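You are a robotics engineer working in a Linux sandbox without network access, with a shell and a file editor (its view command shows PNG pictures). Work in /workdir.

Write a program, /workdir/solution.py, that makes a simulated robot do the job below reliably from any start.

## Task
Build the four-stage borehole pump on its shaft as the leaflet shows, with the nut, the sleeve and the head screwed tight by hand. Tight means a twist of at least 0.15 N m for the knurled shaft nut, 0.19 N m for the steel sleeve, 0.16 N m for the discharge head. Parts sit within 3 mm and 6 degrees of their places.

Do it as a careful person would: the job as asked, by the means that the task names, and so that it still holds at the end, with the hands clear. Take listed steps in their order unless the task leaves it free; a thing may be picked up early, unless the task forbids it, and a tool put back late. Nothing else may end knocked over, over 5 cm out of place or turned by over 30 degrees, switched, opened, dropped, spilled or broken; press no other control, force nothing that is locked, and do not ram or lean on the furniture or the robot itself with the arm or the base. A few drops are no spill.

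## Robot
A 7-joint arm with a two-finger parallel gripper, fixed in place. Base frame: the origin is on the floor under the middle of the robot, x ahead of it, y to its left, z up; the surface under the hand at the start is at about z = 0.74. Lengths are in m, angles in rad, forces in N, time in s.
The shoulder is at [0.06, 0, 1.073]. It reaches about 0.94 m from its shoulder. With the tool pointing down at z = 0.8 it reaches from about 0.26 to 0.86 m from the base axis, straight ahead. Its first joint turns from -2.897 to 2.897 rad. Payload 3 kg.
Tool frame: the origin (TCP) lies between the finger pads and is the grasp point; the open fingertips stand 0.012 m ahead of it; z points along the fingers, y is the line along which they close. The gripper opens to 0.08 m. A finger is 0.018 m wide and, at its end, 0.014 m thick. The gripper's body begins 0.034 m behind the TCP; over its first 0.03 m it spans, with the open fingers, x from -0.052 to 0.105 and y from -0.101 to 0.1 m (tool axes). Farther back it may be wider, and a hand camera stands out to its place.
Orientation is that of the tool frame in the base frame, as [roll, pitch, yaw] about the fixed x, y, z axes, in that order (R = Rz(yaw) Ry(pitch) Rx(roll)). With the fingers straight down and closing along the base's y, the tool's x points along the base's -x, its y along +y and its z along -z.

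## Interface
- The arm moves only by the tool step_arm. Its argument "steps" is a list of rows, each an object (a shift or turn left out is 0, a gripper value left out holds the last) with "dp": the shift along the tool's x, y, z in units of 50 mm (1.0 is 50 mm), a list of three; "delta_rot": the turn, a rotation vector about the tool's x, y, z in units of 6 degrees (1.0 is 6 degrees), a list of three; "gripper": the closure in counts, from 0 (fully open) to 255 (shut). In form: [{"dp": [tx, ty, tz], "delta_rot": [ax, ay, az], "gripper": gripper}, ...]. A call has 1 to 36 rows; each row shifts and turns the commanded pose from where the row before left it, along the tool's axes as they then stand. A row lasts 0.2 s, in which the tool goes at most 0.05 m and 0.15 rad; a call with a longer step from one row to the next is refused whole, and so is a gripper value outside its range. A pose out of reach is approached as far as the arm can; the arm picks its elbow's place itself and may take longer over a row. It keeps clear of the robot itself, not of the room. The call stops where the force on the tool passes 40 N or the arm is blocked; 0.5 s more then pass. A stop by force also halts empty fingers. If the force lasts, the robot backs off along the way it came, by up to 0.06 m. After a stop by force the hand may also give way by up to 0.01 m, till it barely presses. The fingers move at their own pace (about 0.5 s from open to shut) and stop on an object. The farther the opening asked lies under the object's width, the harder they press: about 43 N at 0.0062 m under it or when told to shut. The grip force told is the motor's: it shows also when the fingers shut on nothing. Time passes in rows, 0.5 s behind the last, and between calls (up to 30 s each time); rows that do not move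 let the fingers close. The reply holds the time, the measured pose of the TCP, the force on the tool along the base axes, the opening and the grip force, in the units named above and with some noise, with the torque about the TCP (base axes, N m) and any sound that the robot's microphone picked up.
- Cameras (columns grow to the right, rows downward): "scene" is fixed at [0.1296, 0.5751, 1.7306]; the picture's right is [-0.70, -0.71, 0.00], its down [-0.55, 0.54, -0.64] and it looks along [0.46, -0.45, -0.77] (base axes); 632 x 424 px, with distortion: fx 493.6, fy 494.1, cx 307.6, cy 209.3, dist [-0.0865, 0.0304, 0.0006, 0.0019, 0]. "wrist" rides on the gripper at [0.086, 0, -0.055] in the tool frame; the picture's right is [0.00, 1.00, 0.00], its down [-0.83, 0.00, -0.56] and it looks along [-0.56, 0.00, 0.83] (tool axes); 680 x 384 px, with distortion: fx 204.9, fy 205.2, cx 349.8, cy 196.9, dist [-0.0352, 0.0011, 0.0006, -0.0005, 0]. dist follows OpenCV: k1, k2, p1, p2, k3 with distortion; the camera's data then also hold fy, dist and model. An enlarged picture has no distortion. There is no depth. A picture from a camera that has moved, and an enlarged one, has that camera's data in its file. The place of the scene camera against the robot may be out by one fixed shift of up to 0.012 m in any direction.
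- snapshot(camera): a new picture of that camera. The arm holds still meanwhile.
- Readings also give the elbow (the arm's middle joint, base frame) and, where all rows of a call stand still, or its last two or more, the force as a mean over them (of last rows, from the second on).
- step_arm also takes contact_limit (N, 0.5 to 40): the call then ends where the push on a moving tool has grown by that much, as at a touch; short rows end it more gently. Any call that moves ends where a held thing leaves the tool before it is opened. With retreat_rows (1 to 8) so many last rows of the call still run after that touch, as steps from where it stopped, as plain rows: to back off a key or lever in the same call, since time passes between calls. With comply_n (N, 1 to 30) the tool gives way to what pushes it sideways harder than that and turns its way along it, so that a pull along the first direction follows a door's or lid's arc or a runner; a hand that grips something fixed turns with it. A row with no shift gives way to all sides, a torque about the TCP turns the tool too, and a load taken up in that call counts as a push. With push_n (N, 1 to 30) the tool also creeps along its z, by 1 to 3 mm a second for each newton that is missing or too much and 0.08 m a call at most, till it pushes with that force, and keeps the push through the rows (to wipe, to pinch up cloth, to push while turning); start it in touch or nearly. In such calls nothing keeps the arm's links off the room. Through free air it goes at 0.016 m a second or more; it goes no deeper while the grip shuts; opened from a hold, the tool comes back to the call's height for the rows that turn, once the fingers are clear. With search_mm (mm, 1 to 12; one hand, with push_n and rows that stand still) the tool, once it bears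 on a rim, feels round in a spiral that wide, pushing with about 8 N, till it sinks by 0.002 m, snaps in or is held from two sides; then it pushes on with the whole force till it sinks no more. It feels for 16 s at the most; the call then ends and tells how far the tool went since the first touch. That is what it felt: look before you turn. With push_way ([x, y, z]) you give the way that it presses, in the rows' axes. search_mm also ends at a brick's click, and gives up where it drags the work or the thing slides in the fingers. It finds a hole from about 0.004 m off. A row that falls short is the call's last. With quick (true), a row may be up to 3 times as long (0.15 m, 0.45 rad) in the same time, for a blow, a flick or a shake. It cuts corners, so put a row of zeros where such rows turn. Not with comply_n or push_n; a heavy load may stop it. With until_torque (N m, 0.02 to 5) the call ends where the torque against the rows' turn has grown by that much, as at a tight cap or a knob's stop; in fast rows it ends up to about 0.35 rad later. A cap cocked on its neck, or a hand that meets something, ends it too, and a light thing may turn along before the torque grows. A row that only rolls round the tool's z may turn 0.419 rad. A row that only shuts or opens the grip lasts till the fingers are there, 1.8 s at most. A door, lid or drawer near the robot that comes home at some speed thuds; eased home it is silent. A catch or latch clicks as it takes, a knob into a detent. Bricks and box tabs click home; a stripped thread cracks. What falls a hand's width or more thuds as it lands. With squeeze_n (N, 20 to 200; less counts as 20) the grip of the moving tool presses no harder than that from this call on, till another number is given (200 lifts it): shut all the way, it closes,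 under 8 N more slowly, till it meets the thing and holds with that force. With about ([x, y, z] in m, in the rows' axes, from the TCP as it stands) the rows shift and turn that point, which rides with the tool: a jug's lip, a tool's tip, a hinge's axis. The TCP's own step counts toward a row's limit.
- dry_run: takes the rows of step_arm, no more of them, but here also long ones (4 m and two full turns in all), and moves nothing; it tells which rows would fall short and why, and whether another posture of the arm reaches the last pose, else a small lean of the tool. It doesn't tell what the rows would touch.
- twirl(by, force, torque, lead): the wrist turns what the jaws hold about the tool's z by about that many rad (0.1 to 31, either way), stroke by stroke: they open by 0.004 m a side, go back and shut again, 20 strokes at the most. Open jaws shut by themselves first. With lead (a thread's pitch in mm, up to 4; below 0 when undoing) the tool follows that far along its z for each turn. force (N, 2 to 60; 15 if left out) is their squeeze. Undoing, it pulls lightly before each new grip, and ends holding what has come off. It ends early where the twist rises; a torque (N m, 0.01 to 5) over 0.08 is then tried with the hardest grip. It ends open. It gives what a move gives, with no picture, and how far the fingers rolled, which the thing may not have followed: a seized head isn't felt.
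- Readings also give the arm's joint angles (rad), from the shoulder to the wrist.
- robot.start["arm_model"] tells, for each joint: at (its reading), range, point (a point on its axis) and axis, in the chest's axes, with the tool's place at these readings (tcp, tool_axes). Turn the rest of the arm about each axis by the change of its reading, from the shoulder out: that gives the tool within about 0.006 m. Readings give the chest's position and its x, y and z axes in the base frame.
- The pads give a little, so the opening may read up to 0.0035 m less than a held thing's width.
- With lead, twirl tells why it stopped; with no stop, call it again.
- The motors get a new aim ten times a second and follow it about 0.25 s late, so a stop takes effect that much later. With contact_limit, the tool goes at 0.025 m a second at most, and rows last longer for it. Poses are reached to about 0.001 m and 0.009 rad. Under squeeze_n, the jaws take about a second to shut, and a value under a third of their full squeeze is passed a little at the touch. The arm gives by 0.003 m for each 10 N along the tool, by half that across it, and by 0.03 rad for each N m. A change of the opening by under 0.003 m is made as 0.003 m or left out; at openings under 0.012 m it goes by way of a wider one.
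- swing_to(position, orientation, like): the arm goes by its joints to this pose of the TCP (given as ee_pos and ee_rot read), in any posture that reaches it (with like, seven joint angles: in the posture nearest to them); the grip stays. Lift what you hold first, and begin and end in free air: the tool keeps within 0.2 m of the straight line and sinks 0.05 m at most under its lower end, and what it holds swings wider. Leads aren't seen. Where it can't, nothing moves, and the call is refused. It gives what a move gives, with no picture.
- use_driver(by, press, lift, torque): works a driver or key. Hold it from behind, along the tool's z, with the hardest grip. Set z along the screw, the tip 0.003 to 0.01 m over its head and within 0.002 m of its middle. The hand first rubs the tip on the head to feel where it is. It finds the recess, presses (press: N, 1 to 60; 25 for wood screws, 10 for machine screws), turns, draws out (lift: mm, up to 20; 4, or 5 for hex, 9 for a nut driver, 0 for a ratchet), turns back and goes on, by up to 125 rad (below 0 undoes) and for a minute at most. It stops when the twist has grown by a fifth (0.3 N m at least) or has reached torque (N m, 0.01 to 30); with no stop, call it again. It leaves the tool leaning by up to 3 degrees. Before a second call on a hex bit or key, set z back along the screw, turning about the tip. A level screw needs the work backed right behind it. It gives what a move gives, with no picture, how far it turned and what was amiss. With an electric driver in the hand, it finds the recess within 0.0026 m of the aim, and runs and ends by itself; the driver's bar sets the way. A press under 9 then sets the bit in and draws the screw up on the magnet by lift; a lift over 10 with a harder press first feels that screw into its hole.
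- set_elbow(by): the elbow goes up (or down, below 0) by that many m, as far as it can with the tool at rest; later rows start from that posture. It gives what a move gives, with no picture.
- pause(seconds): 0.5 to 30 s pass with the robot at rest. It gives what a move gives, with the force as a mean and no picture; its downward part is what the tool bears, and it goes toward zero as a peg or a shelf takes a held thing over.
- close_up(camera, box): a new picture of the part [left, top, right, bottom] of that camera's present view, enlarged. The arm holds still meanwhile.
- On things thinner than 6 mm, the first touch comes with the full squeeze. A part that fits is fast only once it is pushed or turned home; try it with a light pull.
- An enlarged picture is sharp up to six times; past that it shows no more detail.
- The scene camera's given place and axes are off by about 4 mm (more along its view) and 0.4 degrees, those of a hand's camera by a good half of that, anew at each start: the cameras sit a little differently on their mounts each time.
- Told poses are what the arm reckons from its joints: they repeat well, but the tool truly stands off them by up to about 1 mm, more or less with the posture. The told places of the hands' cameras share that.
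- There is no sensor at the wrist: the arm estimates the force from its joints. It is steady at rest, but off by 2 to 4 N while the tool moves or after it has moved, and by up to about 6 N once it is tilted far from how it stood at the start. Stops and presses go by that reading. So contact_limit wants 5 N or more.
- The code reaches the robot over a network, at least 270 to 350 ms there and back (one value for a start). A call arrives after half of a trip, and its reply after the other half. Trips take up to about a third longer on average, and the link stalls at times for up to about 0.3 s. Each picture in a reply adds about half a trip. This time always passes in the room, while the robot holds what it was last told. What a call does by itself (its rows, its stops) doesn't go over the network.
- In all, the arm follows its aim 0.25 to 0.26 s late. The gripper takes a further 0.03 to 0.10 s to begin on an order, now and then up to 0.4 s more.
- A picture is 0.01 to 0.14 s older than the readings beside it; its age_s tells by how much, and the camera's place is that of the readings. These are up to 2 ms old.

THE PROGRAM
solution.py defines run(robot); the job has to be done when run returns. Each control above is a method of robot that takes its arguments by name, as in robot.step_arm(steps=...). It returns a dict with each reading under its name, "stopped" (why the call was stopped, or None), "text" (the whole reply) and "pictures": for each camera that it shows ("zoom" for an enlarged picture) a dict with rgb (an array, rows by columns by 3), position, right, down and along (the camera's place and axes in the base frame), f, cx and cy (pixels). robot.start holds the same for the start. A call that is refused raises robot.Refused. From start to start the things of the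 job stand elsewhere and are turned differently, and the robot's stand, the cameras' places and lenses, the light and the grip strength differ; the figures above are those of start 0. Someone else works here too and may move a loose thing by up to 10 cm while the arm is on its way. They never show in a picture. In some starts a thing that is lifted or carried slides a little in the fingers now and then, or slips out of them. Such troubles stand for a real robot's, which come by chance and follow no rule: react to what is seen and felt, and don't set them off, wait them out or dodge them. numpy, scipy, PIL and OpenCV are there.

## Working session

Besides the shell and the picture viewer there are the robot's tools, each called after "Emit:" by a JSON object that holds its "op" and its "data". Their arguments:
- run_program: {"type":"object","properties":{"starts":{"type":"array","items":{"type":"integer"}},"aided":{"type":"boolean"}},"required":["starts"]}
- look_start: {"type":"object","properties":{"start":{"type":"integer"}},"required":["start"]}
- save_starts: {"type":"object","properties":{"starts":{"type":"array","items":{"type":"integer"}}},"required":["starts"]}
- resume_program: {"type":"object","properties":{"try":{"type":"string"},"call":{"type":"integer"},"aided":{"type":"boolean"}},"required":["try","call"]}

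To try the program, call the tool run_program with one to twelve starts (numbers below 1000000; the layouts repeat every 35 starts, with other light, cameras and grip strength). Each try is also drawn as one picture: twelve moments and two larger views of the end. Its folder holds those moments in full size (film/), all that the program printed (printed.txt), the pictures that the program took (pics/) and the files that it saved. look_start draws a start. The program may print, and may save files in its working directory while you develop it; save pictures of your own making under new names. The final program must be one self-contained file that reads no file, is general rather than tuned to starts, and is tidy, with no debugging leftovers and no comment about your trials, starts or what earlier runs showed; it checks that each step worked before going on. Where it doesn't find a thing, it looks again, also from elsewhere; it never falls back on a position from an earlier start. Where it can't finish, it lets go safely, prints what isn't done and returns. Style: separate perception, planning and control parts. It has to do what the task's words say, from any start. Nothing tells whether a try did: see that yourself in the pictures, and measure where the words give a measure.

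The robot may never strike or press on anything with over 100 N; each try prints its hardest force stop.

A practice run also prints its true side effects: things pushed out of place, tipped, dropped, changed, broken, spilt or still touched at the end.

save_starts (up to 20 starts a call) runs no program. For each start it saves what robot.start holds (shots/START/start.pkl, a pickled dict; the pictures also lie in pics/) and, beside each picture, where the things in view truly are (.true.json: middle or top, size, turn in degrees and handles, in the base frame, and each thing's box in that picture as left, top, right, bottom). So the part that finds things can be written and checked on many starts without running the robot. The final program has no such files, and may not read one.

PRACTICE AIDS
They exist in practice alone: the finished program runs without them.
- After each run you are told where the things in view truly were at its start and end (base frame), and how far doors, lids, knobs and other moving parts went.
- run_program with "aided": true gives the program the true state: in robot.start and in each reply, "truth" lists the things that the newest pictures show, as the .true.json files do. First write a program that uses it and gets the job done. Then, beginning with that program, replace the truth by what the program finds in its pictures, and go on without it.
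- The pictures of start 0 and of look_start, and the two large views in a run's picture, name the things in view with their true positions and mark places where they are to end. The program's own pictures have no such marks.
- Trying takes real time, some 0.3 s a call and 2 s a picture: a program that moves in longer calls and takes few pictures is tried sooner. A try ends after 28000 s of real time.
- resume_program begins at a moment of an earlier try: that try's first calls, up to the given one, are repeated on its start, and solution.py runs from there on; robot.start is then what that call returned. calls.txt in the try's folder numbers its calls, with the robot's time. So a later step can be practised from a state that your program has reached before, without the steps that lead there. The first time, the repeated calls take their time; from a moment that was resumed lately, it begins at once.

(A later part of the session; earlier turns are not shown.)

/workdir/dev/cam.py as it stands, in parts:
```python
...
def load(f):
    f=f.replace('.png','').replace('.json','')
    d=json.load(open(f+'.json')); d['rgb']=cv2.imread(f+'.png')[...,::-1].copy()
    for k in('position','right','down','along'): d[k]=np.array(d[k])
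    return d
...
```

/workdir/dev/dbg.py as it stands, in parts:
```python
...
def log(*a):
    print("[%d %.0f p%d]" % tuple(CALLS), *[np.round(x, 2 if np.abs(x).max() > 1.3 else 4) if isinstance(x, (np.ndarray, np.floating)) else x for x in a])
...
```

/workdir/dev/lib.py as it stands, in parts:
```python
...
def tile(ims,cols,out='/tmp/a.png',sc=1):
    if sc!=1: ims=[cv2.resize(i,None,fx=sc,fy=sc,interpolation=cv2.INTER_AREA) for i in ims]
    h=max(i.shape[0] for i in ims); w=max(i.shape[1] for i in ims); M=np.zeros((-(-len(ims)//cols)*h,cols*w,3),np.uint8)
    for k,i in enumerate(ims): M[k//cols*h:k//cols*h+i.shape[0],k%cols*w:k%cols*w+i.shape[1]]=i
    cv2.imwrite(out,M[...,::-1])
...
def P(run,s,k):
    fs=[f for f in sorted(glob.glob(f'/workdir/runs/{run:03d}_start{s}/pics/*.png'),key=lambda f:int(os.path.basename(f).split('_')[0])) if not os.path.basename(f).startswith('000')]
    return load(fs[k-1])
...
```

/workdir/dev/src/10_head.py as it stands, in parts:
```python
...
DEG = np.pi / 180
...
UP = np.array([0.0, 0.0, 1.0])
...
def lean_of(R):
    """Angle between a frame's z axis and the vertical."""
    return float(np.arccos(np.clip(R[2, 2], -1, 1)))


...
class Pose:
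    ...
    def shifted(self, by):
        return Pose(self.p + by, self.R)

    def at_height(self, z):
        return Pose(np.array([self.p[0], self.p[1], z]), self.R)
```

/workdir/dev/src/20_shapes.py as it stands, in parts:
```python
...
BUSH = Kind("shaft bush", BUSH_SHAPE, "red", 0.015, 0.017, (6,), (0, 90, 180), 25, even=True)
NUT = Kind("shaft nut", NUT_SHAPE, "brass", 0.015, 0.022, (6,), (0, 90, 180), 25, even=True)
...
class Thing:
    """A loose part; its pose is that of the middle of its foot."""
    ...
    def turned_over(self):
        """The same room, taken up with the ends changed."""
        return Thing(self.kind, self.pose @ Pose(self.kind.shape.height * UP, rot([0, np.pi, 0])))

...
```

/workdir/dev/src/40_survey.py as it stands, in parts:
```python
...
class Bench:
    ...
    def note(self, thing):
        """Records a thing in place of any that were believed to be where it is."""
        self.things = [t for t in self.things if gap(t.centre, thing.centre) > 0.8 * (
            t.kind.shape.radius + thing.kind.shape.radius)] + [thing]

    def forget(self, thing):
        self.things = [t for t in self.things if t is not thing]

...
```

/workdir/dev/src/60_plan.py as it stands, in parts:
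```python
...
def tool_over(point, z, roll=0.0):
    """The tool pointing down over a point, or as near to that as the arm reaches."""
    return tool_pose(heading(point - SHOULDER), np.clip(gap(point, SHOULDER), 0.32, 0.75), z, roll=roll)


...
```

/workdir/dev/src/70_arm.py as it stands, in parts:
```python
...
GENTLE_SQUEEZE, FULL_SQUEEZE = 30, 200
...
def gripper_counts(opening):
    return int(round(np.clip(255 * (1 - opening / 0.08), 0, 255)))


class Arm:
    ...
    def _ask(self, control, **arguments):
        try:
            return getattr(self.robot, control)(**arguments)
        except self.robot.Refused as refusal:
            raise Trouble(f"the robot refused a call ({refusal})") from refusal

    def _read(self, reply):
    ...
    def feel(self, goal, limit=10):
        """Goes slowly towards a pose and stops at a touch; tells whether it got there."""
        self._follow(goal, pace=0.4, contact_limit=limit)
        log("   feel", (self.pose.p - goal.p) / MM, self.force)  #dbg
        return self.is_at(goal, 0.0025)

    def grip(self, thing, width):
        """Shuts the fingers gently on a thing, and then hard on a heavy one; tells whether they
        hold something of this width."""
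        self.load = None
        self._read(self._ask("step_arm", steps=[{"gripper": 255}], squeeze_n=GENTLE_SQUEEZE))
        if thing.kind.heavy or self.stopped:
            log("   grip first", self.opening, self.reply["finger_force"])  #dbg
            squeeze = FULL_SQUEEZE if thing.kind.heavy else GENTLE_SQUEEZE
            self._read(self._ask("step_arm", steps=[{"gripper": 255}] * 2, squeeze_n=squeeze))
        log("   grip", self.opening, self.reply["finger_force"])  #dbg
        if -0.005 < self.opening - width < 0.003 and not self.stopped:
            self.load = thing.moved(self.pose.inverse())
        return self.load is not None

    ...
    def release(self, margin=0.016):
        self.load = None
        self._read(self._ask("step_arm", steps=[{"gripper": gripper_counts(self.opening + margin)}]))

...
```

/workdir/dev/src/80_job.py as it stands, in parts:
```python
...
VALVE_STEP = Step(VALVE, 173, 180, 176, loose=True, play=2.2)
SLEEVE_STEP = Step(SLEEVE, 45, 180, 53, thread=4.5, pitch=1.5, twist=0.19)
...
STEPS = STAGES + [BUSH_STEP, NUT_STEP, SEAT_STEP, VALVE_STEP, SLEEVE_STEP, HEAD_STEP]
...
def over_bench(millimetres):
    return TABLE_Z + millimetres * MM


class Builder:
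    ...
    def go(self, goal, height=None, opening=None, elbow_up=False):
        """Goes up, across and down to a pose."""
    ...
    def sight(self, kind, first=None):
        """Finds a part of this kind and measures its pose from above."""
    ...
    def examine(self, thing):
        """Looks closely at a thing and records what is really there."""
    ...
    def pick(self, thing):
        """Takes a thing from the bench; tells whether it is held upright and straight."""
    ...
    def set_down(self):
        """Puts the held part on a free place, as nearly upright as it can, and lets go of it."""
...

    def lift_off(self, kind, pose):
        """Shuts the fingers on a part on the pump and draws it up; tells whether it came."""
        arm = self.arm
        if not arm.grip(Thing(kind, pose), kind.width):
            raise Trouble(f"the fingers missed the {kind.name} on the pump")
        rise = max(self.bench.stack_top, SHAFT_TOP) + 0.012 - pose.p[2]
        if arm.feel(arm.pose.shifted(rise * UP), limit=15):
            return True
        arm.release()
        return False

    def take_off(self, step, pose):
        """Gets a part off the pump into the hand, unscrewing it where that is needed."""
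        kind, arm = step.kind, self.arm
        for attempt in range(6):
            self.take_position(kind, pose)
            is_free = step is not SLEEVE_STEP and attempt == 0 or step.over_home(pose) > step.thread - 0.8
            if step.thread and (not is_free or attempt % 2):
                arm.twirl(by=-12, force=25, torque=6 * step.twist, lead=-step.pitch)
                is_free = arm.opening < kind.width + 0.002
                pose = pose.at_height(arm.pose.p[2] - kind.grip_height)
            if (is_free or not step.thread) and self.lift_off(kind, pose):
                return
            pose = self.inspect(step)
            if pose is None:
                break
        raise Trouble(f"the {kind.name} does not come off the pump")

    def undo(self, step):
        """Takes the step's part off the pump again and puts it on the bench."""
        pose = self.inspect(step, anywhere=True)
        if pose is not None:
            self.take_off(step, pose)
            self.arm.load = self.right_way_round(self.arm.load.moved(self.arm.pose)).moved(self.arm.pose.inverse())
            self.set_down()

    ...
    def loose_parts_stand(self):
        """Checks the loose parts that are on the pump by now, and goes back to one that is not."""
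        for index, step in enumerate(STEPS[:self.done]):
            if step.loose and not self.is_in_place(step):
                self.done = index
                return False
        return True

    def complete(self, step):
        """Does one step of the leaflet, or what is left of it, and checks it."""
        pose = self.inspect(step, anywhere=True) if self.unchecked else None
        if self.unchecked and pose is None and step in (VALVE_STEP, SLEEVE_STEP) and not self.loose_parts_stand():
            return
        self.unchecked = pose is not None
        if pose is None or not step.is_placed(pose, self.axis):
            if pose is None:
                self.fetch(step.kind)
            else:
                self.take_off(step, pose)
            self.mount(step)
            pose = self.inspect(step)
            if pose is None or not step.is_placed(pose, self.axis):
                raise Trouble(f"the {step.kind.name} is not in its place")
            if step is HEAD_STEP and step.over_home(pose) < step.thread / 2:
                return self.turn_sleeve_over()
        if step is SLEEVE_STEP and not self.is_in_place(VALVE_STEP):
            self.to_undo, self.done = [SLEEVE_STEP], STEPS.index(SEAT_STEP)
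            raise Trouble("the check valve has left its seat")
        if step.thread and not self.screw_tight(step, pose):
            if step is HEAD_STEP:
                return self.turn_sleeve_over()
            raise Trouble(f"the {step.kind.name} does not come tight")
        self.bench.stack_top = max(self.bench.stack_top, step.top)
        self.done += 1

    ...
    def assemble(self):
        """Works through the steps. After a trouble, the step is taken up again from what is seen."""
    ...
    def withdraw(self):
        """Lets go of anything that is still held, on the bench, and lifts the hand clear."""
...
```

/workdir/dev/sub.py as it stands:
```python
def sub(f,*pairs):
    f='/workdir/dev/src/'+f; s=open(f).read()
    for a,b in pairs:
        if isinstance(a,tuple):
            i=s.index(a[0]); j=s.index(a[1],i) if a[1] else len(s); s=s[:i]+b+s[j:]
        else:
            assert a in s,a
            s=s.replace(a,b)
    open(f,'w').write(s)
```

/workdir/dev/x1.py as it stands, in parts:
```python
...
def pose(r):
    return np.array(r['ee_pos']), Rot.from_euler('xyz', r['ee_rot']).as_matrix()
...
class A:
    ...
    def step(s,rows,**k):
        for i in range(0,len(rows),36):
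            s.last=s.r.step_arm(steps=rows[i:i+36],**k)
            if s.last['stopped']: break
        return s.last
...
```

View /tmp/a.png

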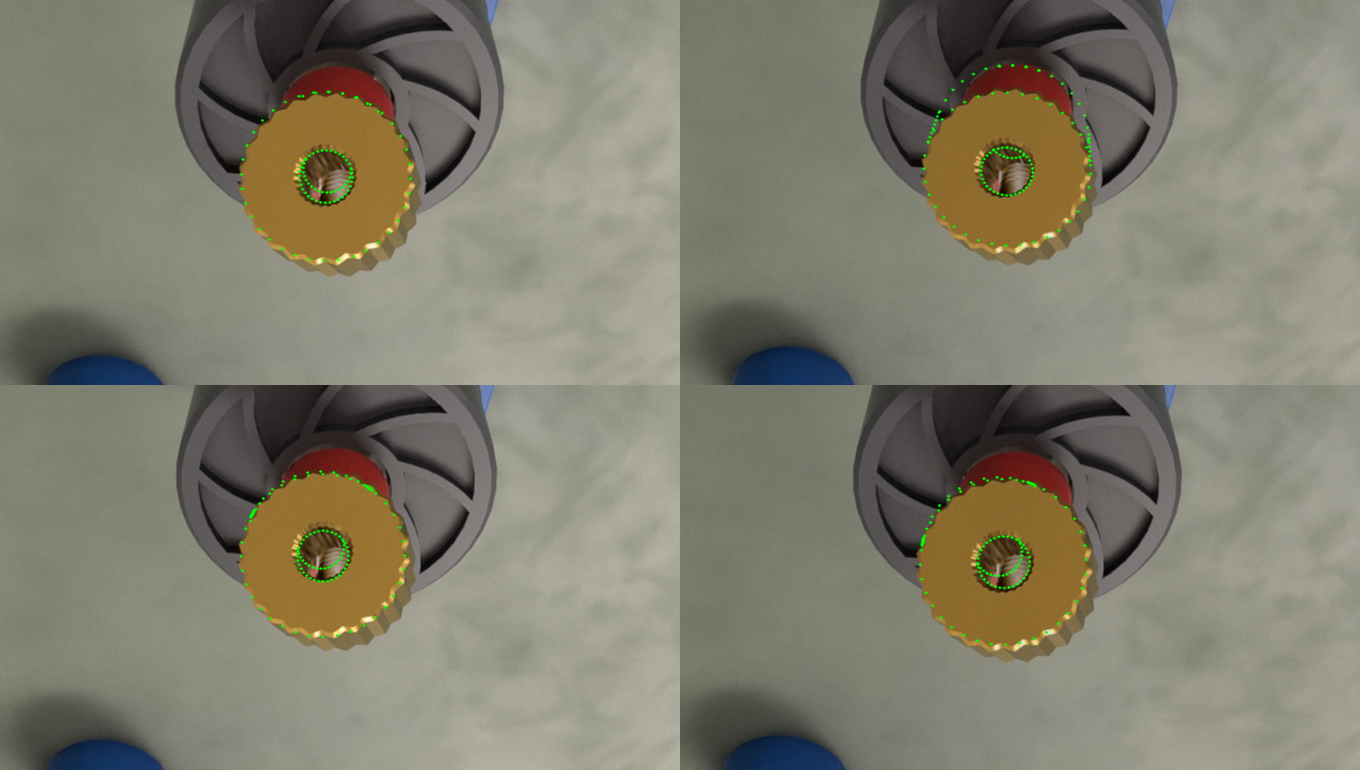

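```bash
cd /workdir; cat > /tmp/e2.py <<'E'
exec(open('dev/sub.py').read())
sub('70_arm.py',
('''    def grip(self, thing, width):
        """Shuts the fingers gently on a thing, and then hard on a heavy one; tells whether they
        hold something of this width."""''','''    def meets_something(self, opening):
        """Closes the fingers gently to this opening; tells whether something stopped them."""
        self._read(self._ask("step_arm", steps=[{"gripper": gripper_counts(opening)}], squeeze_n=GENTLE_SQUEEZE))
        log("   probe", self.opening, opening, self.reply["finger_force"])  #dbg
        return self.opening > opening + 0.002

    def grip(self, thing, width):
        """Shuts the fingers gently on a thing, and then hard on a heavy one; tells whether they
        hold something of this width."""'''))
sub('80_job.py',
('''    def lift_off(self, kind, pose):
        """Shuts the fingers on a part on the pump and draws it up; tells whether it came."""
        arm = self.arm
        if not arm.grip(Thing(kind, pose), kind.width):
''','''    def lift_off(self, kind, pose, width):
        """Shuts the fingers on a part on the pump and draws it up; tells whether it came."""
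        arm = self.arm
        if not arm.grip(Thing(kind, pose), width):
'''),
('self.lift_off(kind, pose):','self.lift_off(kind, pose, kind.width):'),
('''    def undo(self, step):''','''    def clear_top(self, step):
        """Feels for a part that has lodged on the pump too much askew to be recognised, and
        takes it to the bench."""
        arm, kind = self.arm, step.kind
        tool = tool_over(self.axis.p, over_bench(step.gate - 3) + kind.grip_height, np.clip(arm.roll, -1.2, 2.4))
        self.go(tool.shifted(0.035 * UP), tool.p[2] + 0.035, opening=min(kind.width + 0.03, 0.08))
        arm.feel(tool, limit=8)
        if not arm.meets_something(0.6 * kind.width):
            arm.release()
        elif self.lift_off(kind, self.axis.at_height(arm.pose.p[2] - kind.grip_height), arm.opening):
            self.set_down()

    def undo(self, step):'''),
('''        if self.unchecked and pose is None and step in (VALVE_STEP, SLEEVE_STEP) and not self.loose_parts_stand():
            return
''','''        if self.unchecked and pose is None:
            self.clear_top(step)
            if step in (VALVE_STEP, SLEEVE_STEP) and not self.loose_parts_stand():
                return
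'''))
E
python3 /tmp/e2.py; cat dev/dbg.py; cat dev/build.py; ls dev/exp runs/038_start39
```

```text
import pickle, traceback
np.set_printoptions(precision=4, suppress=True, linewidth=200)
CALLS = [0, 0.0, 0]; GUARD = [0, 0]
_survey = Builder.survey
def _counted_survey(self, *a, **k):
    GUARD[1] += 1; return _survey(self, *a, **k)
Builder.survey = _counted_survey
def log(*a):
    print("[%d %.0f p%d]" % tuple(CALLS), *[np.round(x, 2 if np.abs(x).max() > 1.3 else 4) if isinstance(x, (np.ndarray, np.floating)) else x for x in a])
class Counted:
    def __init__(s, r): s._r = r; s.start = r.start; s.Refused = r.Refused
    def __getattr__(s, n):
        def f(**k):
            CALLS[0] += 1
            if GUARD[1] > 4 + GUARD[0]: raise RuntimeError("guard")
            r = getattr(s._r, n)(**k)
            CALLS[1] = r.get("time_s", CALLS[1]); CALLS[2] += len(r.get("pictures") or ())
            return r
        return f
def checkpoint(b, number):
    if number != getattr(b, '_last', None): GUARD[0] = GUARD[1]
    b._last = number
    B = b.bench; pp = lambda p: p and (p.p, p.R)
    pickle.dump(dict(mount=b.arm.mount, axis=pp(b.axis), stand=pp(B.stand), leaflet=pp(B.leaflet), top=B.top, stack=B.stack_top, middle=B.middle,
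                     things=[(t.kind.name, pp(t.pose)) for t in B.things], call=CALLS[0], done=b.done, sleeve_top=b.sleeve_top, undo=[STEPS.index(x) for x in b.to_undo]), open("state%03d.pkl" % CALLS[0], "wb"))
    log("STEP", number, STEPS[number].kind.name if number < len(STEPS) else "", b.arm.reply["joint angles"])
def restore(b, d):
    K = {s.kind.name: s.kind for s in STEPS}
    b.arm.mount = d["mount"]; b.axis = Pose(*d["axis"]); b.bench = B = Bench(Pose(*d["stand"]), d["leaflet"] and Pose(*d["leaflet"]))
    b.done = d.get("done", FIRST); b.sleeve_top = d.get("sleeve_top"); b.to_undo = [STEPS[i] for i in d.get("undo", [])]; B.top = d["top"]; B.stack_top = d["stack"]; B.middle = d["middle"]; B.things = [Thing(K[n], Pose(*p)) for n, p in d["things"]]
_run = run
def run(robot):
    try:
        if STATE:
            import base64, zlib
            d = pickle.loads(zlib.decompress(base64.b64decode(STATE))); CALLS[0] = d["call"]
            b = Builder(Counted(robot)); restore(b, d)
            if "experiment" in globals(): experiment(b)
            else:
                b.assemble()
                b.arm.move(b.arm.pose.at_height(1.08))
        else: _run(Counted(robot))
    except Exception:
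        print(traceback.format_exc()[-1200:])
    print("END", CALLS, " " * 2000)
# build.py final | dev [run step [experiment.py]]
import sys,glob,base64,zlib,pickle
src=''.join(open(f).read() for f in sorted(glob.glob('/workdir/dev/src/*.py')))
if sys.argv[1]=='final':
    src=''.join(l for l in src.splitlines(True) if not l.rstrip().endswith('#dbg'))
else:
    src+=open('/workdir/dev/dbg.py').read()
    if len(sys.argv)>2:
        d=glob.glob('/workdir/runs/%03d_start%s'%(int(sys.argv[2].split(':')[0]),(sys.argv[2].split(':')+['*'])[1]))[0]; f=(glob.glob(d+'/state%02d.pkl'%int(sys.argv[3]))+glob.glob(d+'/state%03d.pkl'%int(sys.argv[3])))[0]
        b=open(f,'rb').read(); print(d,'call',pickle.loads(b)['call'])
        src+='STATE=%r\nFIRST=%d\n'%(base64.b64encode(zlib.compress(b)),int(sys.argv[3]))
        if len(sys.argv)>4: src+=open(sys.argv[4]).read()
    else: src+='STATE=None\n'
compile(src,'solution.py','exec'); open('/workdir/solution.py','w').write(src)
dev/exp:
flip.py
head1.py
head2.py
head3.py
nut.py
stand.py
tip.py
unflip.py

runs/038_start39:
calls.txt
film
film.png
pics
printed.txt
solution.py
state030.pkl
state048.pkl
state066.pkl
state087.pkl
state110.pkl
state135.pkl
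state158.pkl
state169.pkl
state208.pkl
state226.pkl
state234.pkl
state272.pkl
state295.pkl
```

```bash
cd /workdir; cat > dev/exp/lodged.py <<'E'
def experiment(b):
    b.unchecked = True
    del STEPS[b.done + 1:]
    b.assemble(); b.withdraw()
E
python3 dev/build.py dev 38:39 295 dev/exp/lodged.py
```

```text
/workdir/runs/038_start39 call 295
```

Emit:
{"op": "resume_program", "data": {"try": "038_start39", "call": 295}}

```text
start 39: the program ran to its end; ended at 854 s after 101 calls; force stops 0; side effects: none; picture: runs/039_start39/film.png
truly, at the start (base frame, m): stage impeller middle [0.425, 0.587, 0.751], turned 34.0 degrees; diffuser bowl middle [0.368, 0.341, 0.751], turned -123.0 degrees; stage impeller middle [0.296, 0.503, 0.751], turned -104.0 degrees; diffuser bowl middle [0.451, 0.199, 0.751], turned 112.0 degrees; stage impeller middle [0.17, 0.587, 0.751], turned -47.0 degrees; diffuser bowl middle [0.574, 0.132, 0.751], turned 136.0 degrees; stage impeller middle [0.24, 0.684, 0.751], turned -169.0 degrees; diffuser bowl middle [0.627, 0.212, 0.751], turned 141.0 degrees; shaft bush middle [0.66, 0.386, 0.746], turned -57.0 degrees; valve seat middle [0.361, 0.639, 0.758], turned 174.0 degrees; check valve middle [0.547, 0.61, 0.752], turned 6.0 degrees; knurled shaft nut middle [0.466, 0.545, 0.746], turned 30.0 degrees; steel sleeve middle [0.808, 0.34, 0.768], turned -177.0 degrees; discharge head middle [0.623, 0.477, 0.759], turned 152.0 degrees
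truly, at the end (base frame, m): diffuser bowl middle [0.498, 0.429, 0.804], turned -125.0 degrees; diffuser bowl middle [0.499, 0.427, 0.826], turned 128.0 degrees; stage impeller middle [0.498, 0.428, 0.871], turned -106.0 degrees; diffuser bowl middle [0.499, 0.428, 0.87], turned 171.0 degrees; diffuser bowl middle [0.498, 0.428, 0.848], turned 168.0 degrees; shaft bush middle [0.498, 0.427, 0.888], turned -42.0 degrees; valve seat middle [0.361, 0.639, 0.758], turned 174.0 degrees; check valve middle [0.547, 0.61, 0.752], turned 6.0 degrees; knurled shaft nut middle [0.498, 0.428, 0.9], turned 12.0 degrees; steel sleeve middle [0.808, 0.34, 0.768], turned -177.0 degrees; discharge head middle [0.623, 0.477, 0.759], turned 152.0 degrees; leaflet middle [0.705, 0.725, 0.873], turned -42.0 degrees
2 4.992 3
[388 833 p22]   on pump [-0.1833  0.2353 -0.129 ] 1.1222259476091083 0.88
[390 837 p22]    feel [-0.2773 -0.6975  0.229 ] [-0.6  0.2  0.8]
[392 839 p22]    settle [-0.4773 -0.2975  0.229 ] [-0.1307 -0.159   0.0959]
[393 850 p22]    ! the twist at the wrist rose to the torque asked for None [0.4976 0.427  0.908 ] [0.9 0.9 0.1] 0.0338 
[393 850 p22]    twirl [0.4976 0.427  0.908 ] 0.0338 0.035 2
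[395 852 p23]   on pump [0.0006 0.0932 0.0206] 0.8468906395117849 0.91
END [396, 854.3, 23]
```

```bash
cd /workdir; grep -v "^ee_\|^force\|^t$\|^to" runs/039_start39/printed.txt | cut -c1-150 | head -48
```

```text
[296 0 p1] STEP 9 shaft nut [0.386, 0.339, 0.41, 1.95, -0.173, 0.887, -1.641]
[298 528 p2]   on pump [ 0.    0.08 -2.33] 0.33573595930943123 0.33
[300 530 p3]   on pump [ 0.176   0.2556 -1.1569] 0.06346809714819686 0.32
[302 534 p3]    feel [-0.2773 -0.3975  0.    ] [-0.9  0.4  1. ]
[303 536 p3]    probe 0.0211 0.013199999999999998 20.5
[304 537 p3]    grip 0.0211 21.1
[305 538 p3]    feel [-0.8  0.  -0.3] [ 0.1  0.4 -3.1]
[306 538 p3]   set down [ 1.08  0.44  0.76 -0.   -0.    1.57] 0
[309 544 p4]   in hand [0.41 1.18 5.55] [0.0018 0.0903 0.    ] 0.5
[310 544 p4]   set down [ 1.09  0.45  0.76 -0.    0.    1.57] 0
[312 547 p5]   in hand [ 0.3452 -0.0036  0.1483] [-0.0014  0.0714  0.    ] 0.5
[313 550 p5]    ! stopped in row 4: the force on the tool changed by as much as was aske None [0.2678 0.3948 0.7644] [ 0.   0.1 -0.5] 0.0211 
[313 550 p5]    feel [-0.1   0.54  4.84] [ 0.   0.1 -0.5]
[317 556 p6]   look shaft nut [0.2633 0.397  0.746 ] [-4.54  3.01] 0 [0.95, 0.94]
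[318 556 p6]   grasp [ 1.1   0.45  0.75 -0.    0.    1.56] True 0.04 0.0
[320 560 p7]   hover [0.5673 0.2498] 0.92
[321 564 p7]    feel [-0.2378 -0.2198  0.3   ] [0.4 1.5 0.2]
[322 565 p7]    grip 0.0211 25.5
[323 566 p7]    ! stopped in row 5: the held thing left the tool; the commanded pose is  None [0.2634 0.3967 0.8191] [ 0.1  1.5 -2.3] 0.0 
Step 10: the shaft nut slipped in the fingers.
[323 566 p7] STEP 9 shaft nut [0.503, 0.278, 0.525, 2.56, -0.386, 0.365, -1.29]
[337 595 p13] survey [('valve', 0.544, 0.606), ('seat', 0.369, 0.648), ('nut', 0.265, 0.401), ('sleeve', 0.809, 0.339), ('head', 0.623, 0.473)]
[340 600 p14]   on pump [-0.23  0.17 -2.26] 0.22277588925476782 0.29
[342 602 p15]   on pump [-0.02  0.08 -2.65] 0.21888387584541794 0.3
[344 607 p15]    feel [-0.4773  0.3025 -0.7   ] [ 0.4 -1.6  0.9]
[345 608 p15]    probe 0.013 0.013199999999999998 0.0
[349 614 p16]   look shaft nut [0.2663 0.4008 0.746 ] [1.0478 0.1888] 0 [0.92, 0.92]
[350 614 p16]   grasp [ 1.0954  0.4507  0.755   0.     -0.     -0.0482] True 0.04 0.0
[352 618 p17]   hover [-0.0062 -0.2022] 0.95
[353 621 p17]    feel [-0.0059  0.1475 -0.6   ] [-0.5  0.5 -0.5]
[354 623 p17]    grip 0.0211 25.0
[357 628 p18]   in hand [-0.1196 -0.5561 -0.1045] [ 0.0247 -0.1093 -0.    ] 0.86
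[362 635 p18]    settle [-0.0266 -0.3194 -0.4936] [-0.2643 -0.0123  0.5156]
[363 636 p18]    feel [-0.1266 -0.2194 -0.1936] [-0.1  1.2 -1.6]
[366 639 p18]    settle [ 0.0734 -0.3194  0.3064] [0.1019 0.188  0.1706]
[367 641 p18]    ! stopped in row 3: the force on the tool changed by as much as was aske None [0.4976 0.427  0.914 ] [0.3 0.7 1.9] 0.0211 
[367 641 p18]    feel [-0.93  0.08  6.71] [0.3 0.7 1.9]
[367 641 p18]   foot at 159.51
[370 644 p19]   on pump [-0.25  0.23  5.7 ] 0.404407821913254 0.88
[372 648 p19]    feel [0.4227 0.1025 0.7002] [-1.4 -0.8 -1.8]
[373 649 p19]    settle [ 0.0227 -0.1975 -0.3998] [-0.2273 -0.0619  0.3333]
[374 718 p19]    twirl [0.4981 0.428  0.911 ] 0.0341 20.595 8
[376 720 p20]   on pump [ 0.03 -0.07  2.11] 0.5418874844321212 0.84
[378 725 p20]    feel [ 0.0227  0.3025 -0.2149] [-1.5  2.7  0.8]
[379 726 p20]    settle [-0.0773 -0.2975  0.0851] [ 0.098   0.2702 -0.0525]
[380 795 p20]    twirl [0.4989 0.4273 0.9094] 0.0338 19.373 7
[382 796 p21]   on pump [ 0.0122 -0.0459 -0.3419] 0.5454929443498987 0.89
[384 801 p21]    feel [ 0.3227 -0.5975  0.2419] [1.  1.2 1.3]
```

```bash
cd /workdir; cat > dev/exp/flipnut.py <<'E'
def flip(b, kind):
    thing = b.sight(kind)
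    object.__setattr__(kind, "even", False)
    true = [thing.pose.R[:, 2].copy()]
    thing2 = thing.turned_over(); b.bench.forget(thing); b.bench.note(thing2); thing = thing2
    for _ in range(6):
        if thing.upright: break
        b.pick(thing); thing = b.set_down()
        want = thing.pose.R[:, 2]
        object.__setattr__(kind, "even", True); found = b.examine(thing); object.__setattr__(kind, "even", False)
        if found.pose.R[:, 2] @ want < 0:
            b.bench.forget(found); found = found.turned_over(); b.bench.note(found)
        thing = found; log("now", lean_of(thing.pose.R) / DEG, want)
    object.__setattr__(kind, "even", True)
def experiment(b):
    flip(b, BUSH); flip(b, NUT)
    del STEPS[10:]
    b.assemble(); b.withdraw()
E
grep "STEP 8" runs/038_start50/printed.txt | head -2
```

```text
[213 366 p50] STEP 8 shaft bush [-0.447, 0.187, 0.271, 2.189, -0.068, 0.771, 0.73]
```

```bash
cd /workdir; python3 dev/build.py dev 38:50 213 dev/exp/flipnut.py
```

```text
/workdir/runs/038_start50 call 213
```

Emit:
{"op": "resume_program", "data": {"try": "038_start50", "call": 213}}

```text
start 50: the program ran to its end; ended at 512 s after 96 calls; force stops 0; side effects: none; picture: runs/040_start50/film.png
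truly, at the start (base frame, m): stage impeller middle [0.717, 0.226, 0.751], turned 88.0 degrees; diffuser bowl middle [0.551, 0.088, 0.751], turned 150.0 degrees; stage impeller middle [0.774, 0.1, 0.751], turned 81.0 degrees; diffuser bowl middle [0.67, -0.183, 0.751], turned 128.0 degrees; stage impeller middle [0.798, -0.129, 0.751], turned -133.0 degrees; diffuser bowl middle [0.615, -0.298, 0.751], turned -178.0 degrees; stage impeller middle [0.665, 0.075, 0.751], turned 14.0 degrees; diffuser bowl middle [0.454, -0.426, 0.751], turned 16.0 degrees; shaft bush middle [0.825, 0.045, 0.746], turned -109.0 degrees; valve seat middle [0.446, 0.157, 0.758], turned 151.0 degrees; check valve middle [0.532, -0.18, 0.752], turned -34.0 degrees; knurled shaft nut middle [0.674, -0.011, 0.746], turned 123.0 degrees; steel sleeve middle [0.423, -0.106, 0.768], turned 179.0 degrees; discharge head middle [0.754, -0.227, 0.759], turned -95.0 degrees
truly, at the end (base frame, m): diffuser bowl middle [0.604, -0.101, 0.848], turned 130.0 degrees; diffuser bowl middle [0.605, -0.1, 0.804], turned 155.0 degrees; diffuser bowl middle [0.605, -0.101, 0.826], turned -161.0 degrees; diffuser bowl middle [0.605, -0.1, 0.87], turned 57.0 degrees; shaft bush middle [0.614, 0.133, 0.746], turned -88.0 degrees; valve seat middle [0.446, 0.157, 0.758], turned 151.0 degrees; check valve middle [0.532, -0.18, 0.752], turned -34.0 degrees; knurled shaft nut middle [0.674, -0.012, 0.746], turned 122.0 degrees; steel sleeve middle [0.423, -0.106, 0.768], turned 179.0 degrees; discharge head middle [0.754, -0.227, 0.759], turned -95.0 degrees; leaflet middle [0.967, -0.155, 0.873], turned -88.0 degrees
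 self._follow(goal, pace, opening, via)
    ~~~~~~~~~~~~^^^^^^^^^^^^^^^^^^^^^^^^^^
  File "solution.py", line 1343, in _follow
    self._read(self._ask("step_arm", steps=rows[first:first + ROWS_PER_CALL], **options))
    ~~~~~~~~~~^^^^^^^^^^^^^^^^^^^^^^^^^^^^^^^^^^^^^^^^^^^^^^^^^^^^^^^^^^^^^^^^^^^^^^^^^^^
  File "solution.py", line 1332, in _read
    raise Trouble(f"the {self.load.kind.name} slipped in the fingers")
<run_path>.Trouble: the shaft nut slipped in the fingers

END [309, 511.7, 22]
```

```bash
cd /workdir; grep -v "^ee_\|^force\|^t$\|^to\|settle\|feel\|elbow\|hover" runs/040_start50/printed.txt | cut -c1-130 | head -60
```

```text
[217 372 p2]   look shaft bush [0.8265 0.0452 0.7459] [-1.47  0.1 ] 0 [0.98, 0.98]
[218 372 p2]   grasp [ 0.0589  0.7679  0.7554  0.0058 -0.1744  0.033 ] False 0.035 13.6
[223 382 p3]    grip 0.0158 28.4
[224 382 p3]   set down [ 0.2396  0.5698  0.7554 -0.0002 -0.177  -0.0014] 180
[228 389 p4]   in hand [-0.0557  0.0292 -0.1   ] [0.0036 0.748  0.    ] 0.94
[233 398 p5]   look shaft bush [0.6135 0.1336 0.7459] [-0.5266 -0.6245] 0 [0.99, 1.0]
[233 398 p5] now 180.0 [-0.  0. -1.]
[234 398 p5]   grasp [0.2368 0.5694 0.754  0.     0.     0.0389] False 0.035 13.3
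[238 406 p6]    grip 0.0157 28.1
[239 406 p6]   set down [ 0.2374  0.5699  0.7547 -0.      0.      0.0008] 180
[241 408 p7]   in hand [-0.1369 -0.9073 -0.3052] [ 0.0173  0.0704 -0.0001] 0.96
[246 416 p8]   look shaft bush [0.6143 0.1328 0.7459] [-0.3551 -1.2493] 0 [0.99, 1.0]
[246 416 p8] now 180.0 [-0. -0. -1.]
[247 416 p8]   grasp [ 0.2352  0.5699  0.754   0.      0.     -0.0888] False 0.035 13.3
[251 425 p9]    grip 0.0158 28.2
[252 425 p9]   set down [ 0.2386  0.5706  0.754   0.      0.002  -0.0003] 180
[254 427 p10]   in hand [-0.1473 -0.3436 -0.2352] [0.0314 0.4562 0.    ] 0.95
[255 430 p10]    ! stopped in row 4: the force on the tool changed by as much as was aske None [0.6143 0.1349 0.7542] [0.  0.4 0.4
[259 436 p11]   look shaft bush [0.6142 0.1331 0.7459] [ 0.204  -1.1602] 0 [0.99, 1.0]
[259 436 p11] now 180.0 [-0. -0. -1.]
[260 436 p11]   grasp [ 0.2357  0.57    0.754   0.      0.     -0.1048] False 0.035 13.3
[264 444 p12]    grip 0.016 28.3
[265 444 p12]   set down [ 0.237   0.5701  0.754  -0.      0.001   0.0012] 180
[267 446 p13]   in hand [-0.138  -1.2685 -0.0666] [ 0.0276  0.3648 -0.    ] 0.97
[272 455 p14]   look shaft bush [0.6146 0.1321 0.7459] [ 0.4151 -0.8331] 0 [0.99, 1.0]
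[272 455 p14] now 180.0 [-0. -0. -1.]
[273 455 p14]   grasp [ 0.2339  0.5701  0.754   0.      0.     -0.0625] False 0.035 13.3
[277 464 p15]    grip 0.0161 27.2
[278 464 p15]   set down [ 0.238   0.5702  0.7542  0.     -0.005   0.0002] 180
[280 465 p16]   in hand [-0.1542 -0.6951  0.0935] [ 0.0317  0.129  -0.0001] 0.95
[285 474 p17]   look shaft bush [0.6143 0.1327 0.7459] [-0.2785 -1.0599] 0 [0.99, 1.0]
[285 474 p17] now 180.0 [-0. -0. -1.]
[286 474 p17]   grasp [0.235  0.5699 0.754  0.     0.     0.018 ] False 0.035 13.3
[290 482 p18]    grip 0.0161 28.0
[291 482 p18]   set down [ 0.2384  0.5693  0.754   0.      0.002  -0.0002] 180
[293 484 p19]   in hand [-0.1299 -0.871  -0.2412] [ 0.0063  0.0752 -0.    ] 0.97
[294 488 p19]    ! stopped in row 4: the force on the tool changed by as much as was aske None [0.6134 0.134  0.754 ] [-1.1  2.9  
[298 493 p20]   look shaft bush [0.6143 0.1328 0.7459] [-0.1113 -0.4585] 0 [0.99, 1.0]
[298 493 p20] now 180.0 [-0. -0. -1.]
[300 496 p21]   look shaft nut [ 0.6743 -0.011   0.746 ] [ 0.34 -3.9 ] 0 [0.94, 0.94]
[301 496 p21]   grasp [-0.02  0.61  0.75  0.    0.    1.57] False 0.039 13.4
[307 510 p22]    grip 0.021 27.6
[308 510 p22]   set down [ 0.5   0.57  0.75 -0.    0.    1.57] 180
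[309 512 p22]    ! stopped in row 4: the held thing left the tool; the commanded pose is  None [ 0.6728 -0.0102  0.8291] [ 0.2  1.
Traceback (most recent call last):
  File "solution.py", line 2048, in run
    if "experiment" in globals(): experiment(b)
                                  ~~~~~~~~~~^^^
  File "solution.py", line 2073, in experiment
    flip(b, BUSH); flip(b, NUT)
                   ~~~~^^^^^^^^
  File "solution.py", line 2065, in flip
    b.pick(thing); thing = b.set_down()
                           ~~~~~~~~~~^^
  File "solution.py", line 1724, in set_down
    self.go(tool.shifted(0.025 * UP))
    ~~~~~~~^^^^^^^^^^^^^^^^^^^^^^^^^^
  File "solution.py", line 1535, in go
    arm.move(way[0], pace)
    ~~~~~~~~^^^^^^^^^^^^^^
```

```bash
cd /workdir; cat > dev/exp/flipnut.py <<'E'
def flip(b, kind):
    S = lambda k, v: object.__setattr__(kind, k, v)
    thing = b.sight(kind)
    thing2 = thing.turned_over(); b.bench.forget(thing); b.bench.note(thing2); thing = thing2
    for _ in range(4):
        if thing.upright: break
        S("even", False); S("rests", (0, 110, 180))
        try:
            b.pick(thing); thing = b.set_down()
        except Trouble as t:
            log(t); b.arm.load = None; thing = Thing(kind, thing.pose)
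        want = thing.pose.R[:, 2]
        S("even", True); S("rests", (0, 90, 180)); found = b.examine(thing)
        if found.pose.R[:, 2] @ want < 0:
            b.bench.forget(found); found = found.turned_over(); b.bench.note(found)
        thing = found; log("now", lean_of(thing.pose.R) / DEG, want)
def experiment(b):
    flip(b, BUSH); flip(b, NUT)
    del STEPS[10:]
    b.assemble(); b.withdraw()
E
python3 dev/build.py dev 38:50 213 dev/exp/flipnut.py
```

```text
/workdir/runs/038_start50 call 213
```

Emit:
{"op": "resume_program", "data": {"try": "038_start50", "call": 213}}

```text
start 50: the program ran to its end; ended at 406 s after 23 calls; force stops 0; side effects: none; picture: runs/041_start50/film.png
truly, at the start (base frame, m): stage impeller middle [0.717, 0.226, 0.751], turned 88.0 degrees; diffuser bowl middle [0.551, 0.088, 0.751], turned 150.0 degrees; stage impeller middle [0.774, 0.1, 0.751], turned 81.0 degrees; diffuser bowl middle [0.67, -0.183, 0.751], turned 128.0 degrees; stage impeller middle [0.798, -0.129, 0.751], turned -133.0 degrees; diffuser bowl middle [0.615, -0.298, 0.751], turned -178.0 degrees; stage impeller middle [0.665, 0.075, 0.751], turned 14.0 degrees; diffuser bowl middle [0.454, -0.426, 0.751], turned 16.0 degrees; shaft bush middle [0.825, 0.045, 0.746], turned -109.0 degrees; valve seat middle [0.446, 0.157, 0.758], turned 151.0 degrees; check valve middle [0.532, -0.18, 0.752], turned -34.0 degrees; knurled shaft nut middle [0.674, -0.011, 0.746], turned 123.0 degrees; steel sleeve middle [0.423, -0.106, 0.768], turned 179.0 degrees; discharge head middle [0.754, -0.227, 0.759], turned -95.0 degrees
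truly, at the end (base frame, m): diffuser bowl middle [0.604, -0.101, 0.848], turned 130.0 degrees; diffuser bowl middle [0.605, -0.1, 0.804], turned 155.0 degrees; diffuser bowl middle [0.605, -0.101, 0.826], turned -161.0 degrees; diffuser bowl middle [0.605, -0.1, 0.87], turned 57.0 degrees; shaft bush middle [0.619, 0.11, 0.749], turned 23.0 degrees; valve seat middle [0.446, 0.157, 0.758], turned 151.0 degrees; check valve middle [0.532, -0.18, 0.752], turned -34.0 degrees; knurled shaft nut middle [0.674, -0.011, 0.746], turned 123.0 degrees; steel sleeve middle [0.423, -0.106, 0.768], turned 179.0 degrees; discharge head middle [0.754, -0.227, 0.759], turned -95.0 degrees; leaflet middle [0.967, -0.155, 0.873], turned -88.0 degrees
537 0.0411 0.7484] [26.97 -4.51] 90 [0.06, 0.04, 0.09]
Traceback (most recent call last):
  File "solution.py", line 2048, in run
    if "experiment" in globals(): experiment(b)
                                  ~~~~~~~~~~^^^
  File "solution.py", line 2075, in experiment
    flip(b, BUSH); flip(b, NUT)
    ~~~~^^^^^^^^^
  File "solution.py", line 2071, in flip
    if found.pose.R[:, 2] @ want < 0:
       ^^^^^^^^^^
AttributeError: 'NoneType' object has no attribute 'pose'

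END [236, 404.1, 6]
```

```bash
cd /workdir; grep -v "^ee_\|^force\|^t$\|^to\|settle\|feel\|elbow\|hover\|in hand\| grip " runs/041_start50/printed.txt | cut -c1-130 | head -50
```

```text
[217 372 p2]   look shaft bush [0.8264 0.0454 0.7459] [-1.61  0.27] 0 [0.98, 0.98]
[218 372 p2]   grasp [ 0.0592  0.7677  0.7554 -0.0189 -0.1735 -0.1082] False 0.035 11.1
[224 382 p3]   set down [ 0.25  0.57  0.76 -0.87  0.01  1.56] 120
[229 392 p4]   set down [ 0.25  0.57  0.77 -0.62  0.01  1.55] 110
[232 399 p4]    ! stopped in row 4: the held thing left the tool; the commanded pose is  None [0.613  0.1439 0.7958] [ 0.2  4.1 -2
[232 399 p4] the shaft bush slipped in the fingers
[235 404 p5]   look shaft bush [0.8537 0.0411 0.7484] [26.97 -4.51] 90 [0.06, 0.04, 0.09]
Traceback (most recent call last):
  File "solution.py", line 2048, in run
    if "experiment" in globals(): experiment(b)
                                  ~~~~~~~~~~^^^
  File "solution.py", line 2075, in experiment
    flip(b, BUSH); flip(b, NUT)
    ~~~~^^^^^^^^^
  File "solution.py", line 2071, in flip
    if found.pose.R[:, 2] @ want < 0:
       ^^^^^^^^^^
AttributeError: 'NoneType' object has no attribute 'pose'

END [236, 404.1, 6]                                                                                                               
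```

```bash
cd /workdir; for s in 36 38 40 42 44 46 47 49 50 54; do echo -n "$s: $(grep -c 'slipped' runs/038_start$s/printed.txt) $(grep -m1 'STEP 8' runs/038_start$s/printed.txt | cut -c1-5) | "; done; grep -n -B6 -A3 "force on the tool passed\|force.*40" runs/038_start47/printed.txt | grep -v "^.*ee_\|changed by" | cut -c1-190 | head -30
```

```text
36: 0 [198  | 38: 0 [214  | 40: 0 [226  | 42: 0 [216  | 44: 1 [284  | 46: 0 [255  | 47: 1 [210  | 49: 3 [279  | 50: 0 [213  | 54: 0 [211  | 265-[449 976 p102]    grip first 0.0564 24.2
266-[450 977 p102]    grip 0.0564 24.1
267-[453 983 p103]   in hand [-1.41 -0.12  0.29] [ 0.3084 -0.0959  0.0001] 0.94
268-[455 987 p103]    settle [ 0.229   0.0094 -0.5833] [-0.0715  0.0388  0.0348]
269-[456 989 p103]    feel [0.229  0.2094 0.8167] [ 0.4 -0.3 -2.2]
270-[458 991 p103]    settle [-0.171  -0.0906 -0.6833] [ 0.019  -0.2828  0.0351]
271:[459 998 p103]    ! stopped in row 11: the force on the tool passed its limit at 40 N (the None [0.5691 0.3574 0.9262] [ 0.5  0.3 -1.7] 0.0564 
272-[459 998 p103]    feel [ 0.03 -0.39  4.82] [ 0.5  0.3 -1.7]
273-[459 998 p103]   foot at 49.32
274-[462 1001 p104]   on pump [ 0.14 -0.18  3.87] 0.03865188594384467 0.96
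```

```bash
cd /workdir; grep -h -A1 "grip first" runs/038_*/printed.txt | grep grip | awk '{printf "%s ", $NF} NR%2==0{printf "| "}'; echo; sed -i 's/    flip(b, BUSH); flip(b, NUT)/    flip(b, NUT)/' dev/exp/flipnut.py; python3 dev/build.py dev 38:54 211 dev/exp/flipnut.py
```

```text
22.0 21.8 | 22.1 22.0 | 25.7 41.3 | 24.9 41.9 | 24.4 42.5 | 25.5 41.1 | 25.1 41.6 | 25.6 41.6 | 23.1 23.7 | 24.5 23.7 | 23.3 24.0 | 23.9 23.9 | 23.4 23.4 | 23.7 23.4 | 29.2 36.2 | 29.3 29.1 | 29.0 35.7 | 29.5 29.3 | 28.3 35.9 | 28.6 36.1 | 24.8 25.1 | 24.5 24.9 | 24.7 25.4 | 24.5 25.3 | 25.4 24.9 | 25.3 25.4 | 30.9 30.8 | 31.2 30.5 | 30.9 31.1 | 31.1 30.8 | 31.1 30.7 | 31.3 31.0 | 24.3 24.0 | 24.2 24.1 | 23.7 23.8 | 23.8 24.0 | 24.3 24.1 | 24.1 23.6 | 32.5 32.0 | 31.8 31.8 | 32.1 32.1 | 31.7 31.9 | 28.3 27.9 | 27.8 28.0 | 29.9 29.8 | 30.2 30.1 | 31.1 30.0 | 29.3 29.6 | 30.8 30.5 | 29.0 29.1 | 
/workdir/runs/038_start54 call 211
```

Emit:
{"op": "resume_program", "data": {"try": "038_start54", "call": 211}}

```text
start 54: the program ran to its end; ended at 2343 s after 509 calls; force stops 0; side effects: none; picture: runs/042_start54/film.png
truly, at the start (base frame, m): stage impeller middle [0.798, 0.21, 0.751], turned -173.0 degrees; diffuser bowl middle [0.653, 0.123, 0.751], turned -20.0 degrees; stage impeller middle [0.648, 0.245, 0.751], turned -106.0 degrees; diffuser bowl middle [0.575, -0.152, 0.751], turned -29.0 degrees; stage impeller middle [0.659, -0.184, 0.751], turned 88.0 degrees; diffuser bowl middle [0.572, -0.276, 0.751], turned -27.0 degrees; stage impeller middle [0.517, 0.046, 0.751], turned 48.0 degrees; diffuser bowl middle [0.477, -0.147, 0.751], turned 103.0 degrees; shaft bush middle [0.711, 0.001, 0.746], turned -35.0 degrees; valve seat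 middle [0.459, -0.05, 0.758], turned -118.0 degrees; check valve middle [0.582, 0.245, 0.752], turned -92.0 degrees; knurled shaft nut middle [0.725, -0.047, 0.746], turned -69.0 degrees; steel sleeve middle [0.705, -0.288, 0.768], turned 31.0 degrees; discharge head middle [0.799, -0.054, 0.759], turned 94.0 degrees
truly, at the end (base frame, m): stage impeller middle [0.605, -0.05, 0.871], turned 140.0 degrees; diffuser bowl middle [0.605, -0.051, 0.848], turned -32.0 degrees; diffuser bowl middle [0.604, -0.05, 0.804], turned -21.0 degrees; diffuser bowl middle [0.605, -0.051, 0.87], turned 1.0 degrees; diffuser bowl middle [0.605, -0.049, 0.826], turned 128.0 degrees; shaft bush middle [0.605, -0.05, 0.888], turned 29.0 degrees; valve seat middle [0.459, -0.05, 0.758], turned -118.0 degrees; check valve middle [0.582, 0.245, 0.752], turned -92.0 degrees; knurled shaft nut middle [0.605, -0.05, 0.9], turned 153.0 degrees; steel sleeve middle [0.705, -0.288, 0.768], turned 31.0 degrees; discharge head middle [0.799, -0.054, 0.759], turned 94.0 degrees; leaflet middle [0.965, -0.065, 0.873], turned -83.0 degrees
n run
    if "experiment" in globals(): experiment(b)
                                  ~~~~~~~~~~^^^
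  File "solution.py", line 2077, in experiment
    b.assemble(); b.withdraw()
    ~~~~~~~~~~^^
  File "solution.py", line 1973, in assemble
    self.complete(STEPS[self.done])
    ~~~~~~~~~~~~~^^^^^^^^^^^^^^^^^^
  File "solution.py", line 1947, in complete
    raise Trouble(f"the {step.kind.name} does not come tight")
<run_path>.Trouble: the shaft nut does not come tight

END [720, 2342.3, 92]
```

```bash
cd /workdir; grep -v "^ee_\|^force\|^t$\|^to\|settle\|feel\|elbow\|hover\|in hand\| grip " runs/042_start54/printed.txt | cut -c1-130 | head -50
```

```text
[215 364 p2]   look shaft nut [ 0.7248 -0.0472  0.746 ] [ 0.4144 -0.4765] 0 [0.94, 0.94]
[216 364 p2]   grasp [-0.07  0.67  0.76  0.14  0.11  2.23] False 0.039 12.3
[223 377 p3]   set down [-0.58  0.52  0.76  0.87  0.01 -1.55] 120
[234 404 p5]   look shaft nut [ 0.507  -0.2667  0.746 ] [6.24 9.12] 0 [0.43, 0.96]
[234 404 p5] now 180.0 [ 0.5056  0.7921 -0.342 ]
[235 404 p5]   grasp [-0.54  0.52  0.76  0.59  0.14 -1.34] False 0.039 10.8
[241 415 p6]   set down [-0.58  0.52  0.76  0.53  0.01  1.59] 115
[251 437 p8]   look shaft nut [ 0.4989 -0.2818  0.7506] [-0.64 -5.26] 90 [0.36, 0.5, 0.14, 0.12, 0.49, 0.34, 0.74, 0.12, 0.23]
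[251 437 p8] now 89.99999999797842 [ 0.4929  0.8    -0.342 ]
[252 437 p8]   grasp [-0.57  0.52  0.76 -0.7  -0.03  1.62] False 0.039 4.6
[258 457 p9]   set down [-0.57  0.52  0.76  0.43  0.    1.58] 25
[268 476 p11]   look shaft nut [ 0.4972 -0.2791  0.746 ] [-2.13 -2.92] 0 [0.96, 0.94]
[268 476 p11] now 8.537736462515939e-07 [0. 0. 1.]
[268 476 p11] STEP 8 shaft bush [-1.002, 0.002, 0.442, 2.265, -0.005, 0.874, -1.595]
[270 480 p12]   look shaft bush [0.7103 0.0011 0.7459] [ 2.14 -0.78] 0 [0.98, 0.98]
[271 480 p12]   grasp [ 0.    0.65  0.76 -0.26  0.05  1.36] False 0.035 2.5
[278 493 p13]   set down [ 0.33  0.42  0.76 -0.26 -0.    1.57] 0
[288 511 p15]   look shaft bush [0.4572 0.1359 0.7459] [-0.0449  0.8511] 0 [1.0, 0.99]
[289 511 p15]   grasp [ 0.33  0.42  0.76  0.   -0.    1.57] True 0.035 0.0
[306 536 p17]   foot at 141.84
[309 539 p18]   on pump [-0.0827 -0.167  -0.2197] 0.7615786954231718 0.84
[309 539 p18] STEP 9 shaft nut [-0.197, 0.164, 0.108, 2.213, -0.028, 0.764, -1.597]
[312 544 p19]   look shaft nut [ 0.4972 -0.2791  0.746 ] [ 0.0109 -0.0612] 0 [0.96, 0.94]
[313 544 p19]   grasp [-0.57  0.52  0.76  0.   -0.    1.57] True 0.04 0.0
[324 564 p21]   foot at 153.75
[327 566 p22]   on pump [ 0.1389  0.062  -0.328 ] 0.4056910734723653 0.96
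[333 592 p22]    twirl [ 0.6058 -0.0504  0.9084] 0.0328 4.992 3
[335 593 p23]   on pump [0.1334 0.2114 0.0559] 0.7074027535662556 0.91
[339 624 p23]    twirl [ 0.6044 -0.05    0.9097] 0.0328 5.55 4
[341 626 p24]   on pump [-0.1253  0.4062 -0.7553] 0.9163431324271427 0.87
[345 649 p24]    twirl [ 0.6049 -0.0501  0.9084] 0.0328 4.992 3
[347 651 p25]   on pump [-0.1645 -0.1119 -0.8884] 0.7313361428162923 0.89
[351 682 p25]    twirl [ 0.6043 -0.0506  0.9084] 0.0328 4.992 3
[353 684 p26]   on pump [ 0.0213  0.1805 -1.0728] 0.8146992357693047 0.89
[357 706 p26]    twirl [ 0.6046 -0.0501  0.9083] 0.0328 4.992 3
[359 708 p27]   on pump [-0.3281  0.0479 -0.6738] 0.8374487373160167 0.86
[364 742 p27]    twirl [ 0.6052 -0.0496  0.9099] 0.0328 4.992 3
[366 744 p28]   on pump [-0.0107  0.5271 -0.6373] 1.1516351339608264 0.88
Step 10: the shaft nut does not come tight.
[366 744 p28] STEP 9 shaft nut [0.389, 0.162, -0.49, 2.204, 0.113, 0.794, -0.185]
[368 745 p29]   on pump [-0.0004  0.432  -0.6204] 0.9936841235335283 0.91
[373 770 p29]    twirl [ 0.6051 -0.0494  0.9072] 0.0328 4.992 3
[375 771 p30]   on pump [-0.1538 -0.0156 -0.5522] 0.8092464755824648 0.89
[379 804 p30]    twirl [ 0.6049 -0.0503  0.9084] 0.0332 4.992 3
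[381 806 p31]   on pump [ 0.0278  0.2885 -1.0328] 0.9636932190586566 0.84
[386 830 p31]    twirl [ 0.6047 -0.05    0.9085] 0.0332 4.992 3
[388 832 p32]   on pump [-0.1294 -0.0509 -0.3218] 1.0411048688235218 0.96
[392 864 p32]    twirl [ 0.6036 -0.0499  0.9091] 0.0328 4.992 3
[394 866 p33]   on pump [ 0.0274  0.319  -0.8099] 0.7566543676890384 0.84
[398 890 p33]    twirl [ 0.6053 -0.0507  0.9074] 0.033 4.992 3
```

```bash
cd /workdir; cat > /tmp/x9.py <<'E'
exec(open('/workdir/dev/lib.py').read())
ims=[P(42,54,k)['rgb'][:,100:580] for k in (3,20,21,9,16,17)]
tile(ims,3,sc=1)
E
python3 /tmp/x9.py; ls start0/pics; python3 - <<'E'
import json
d=json.load(open('/workdir/shots/0/pics/000_scene.true.json'))
for t in d['things']:
    if 'bush' in t['name'] or 'nut' in t['name']: print(t)
E
```

```text
000_scene.json
000_scene.png
000_wrist.json
000_wrist.png
{'name': 'shaft bush', 'centre': [0.543, 0.178, 0.746], 'size': [0.017, 0.017, 0.012], 'yaw': 46.0, 'tilt': 0, 'foot_top_z': [0.74, 0.752], 'box': [298, 289, 306, 297]}
{'name': 'knurled shaft nut', 'centre': [0.735, 0.165, 0.746], 'size': [0.022, 0.022, 0.012], 'yaw': -165.0, 'tilt': 0, 'foot_top_z': [0.74, 0.752], 'box': [248, 237, 257, 246]}
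```

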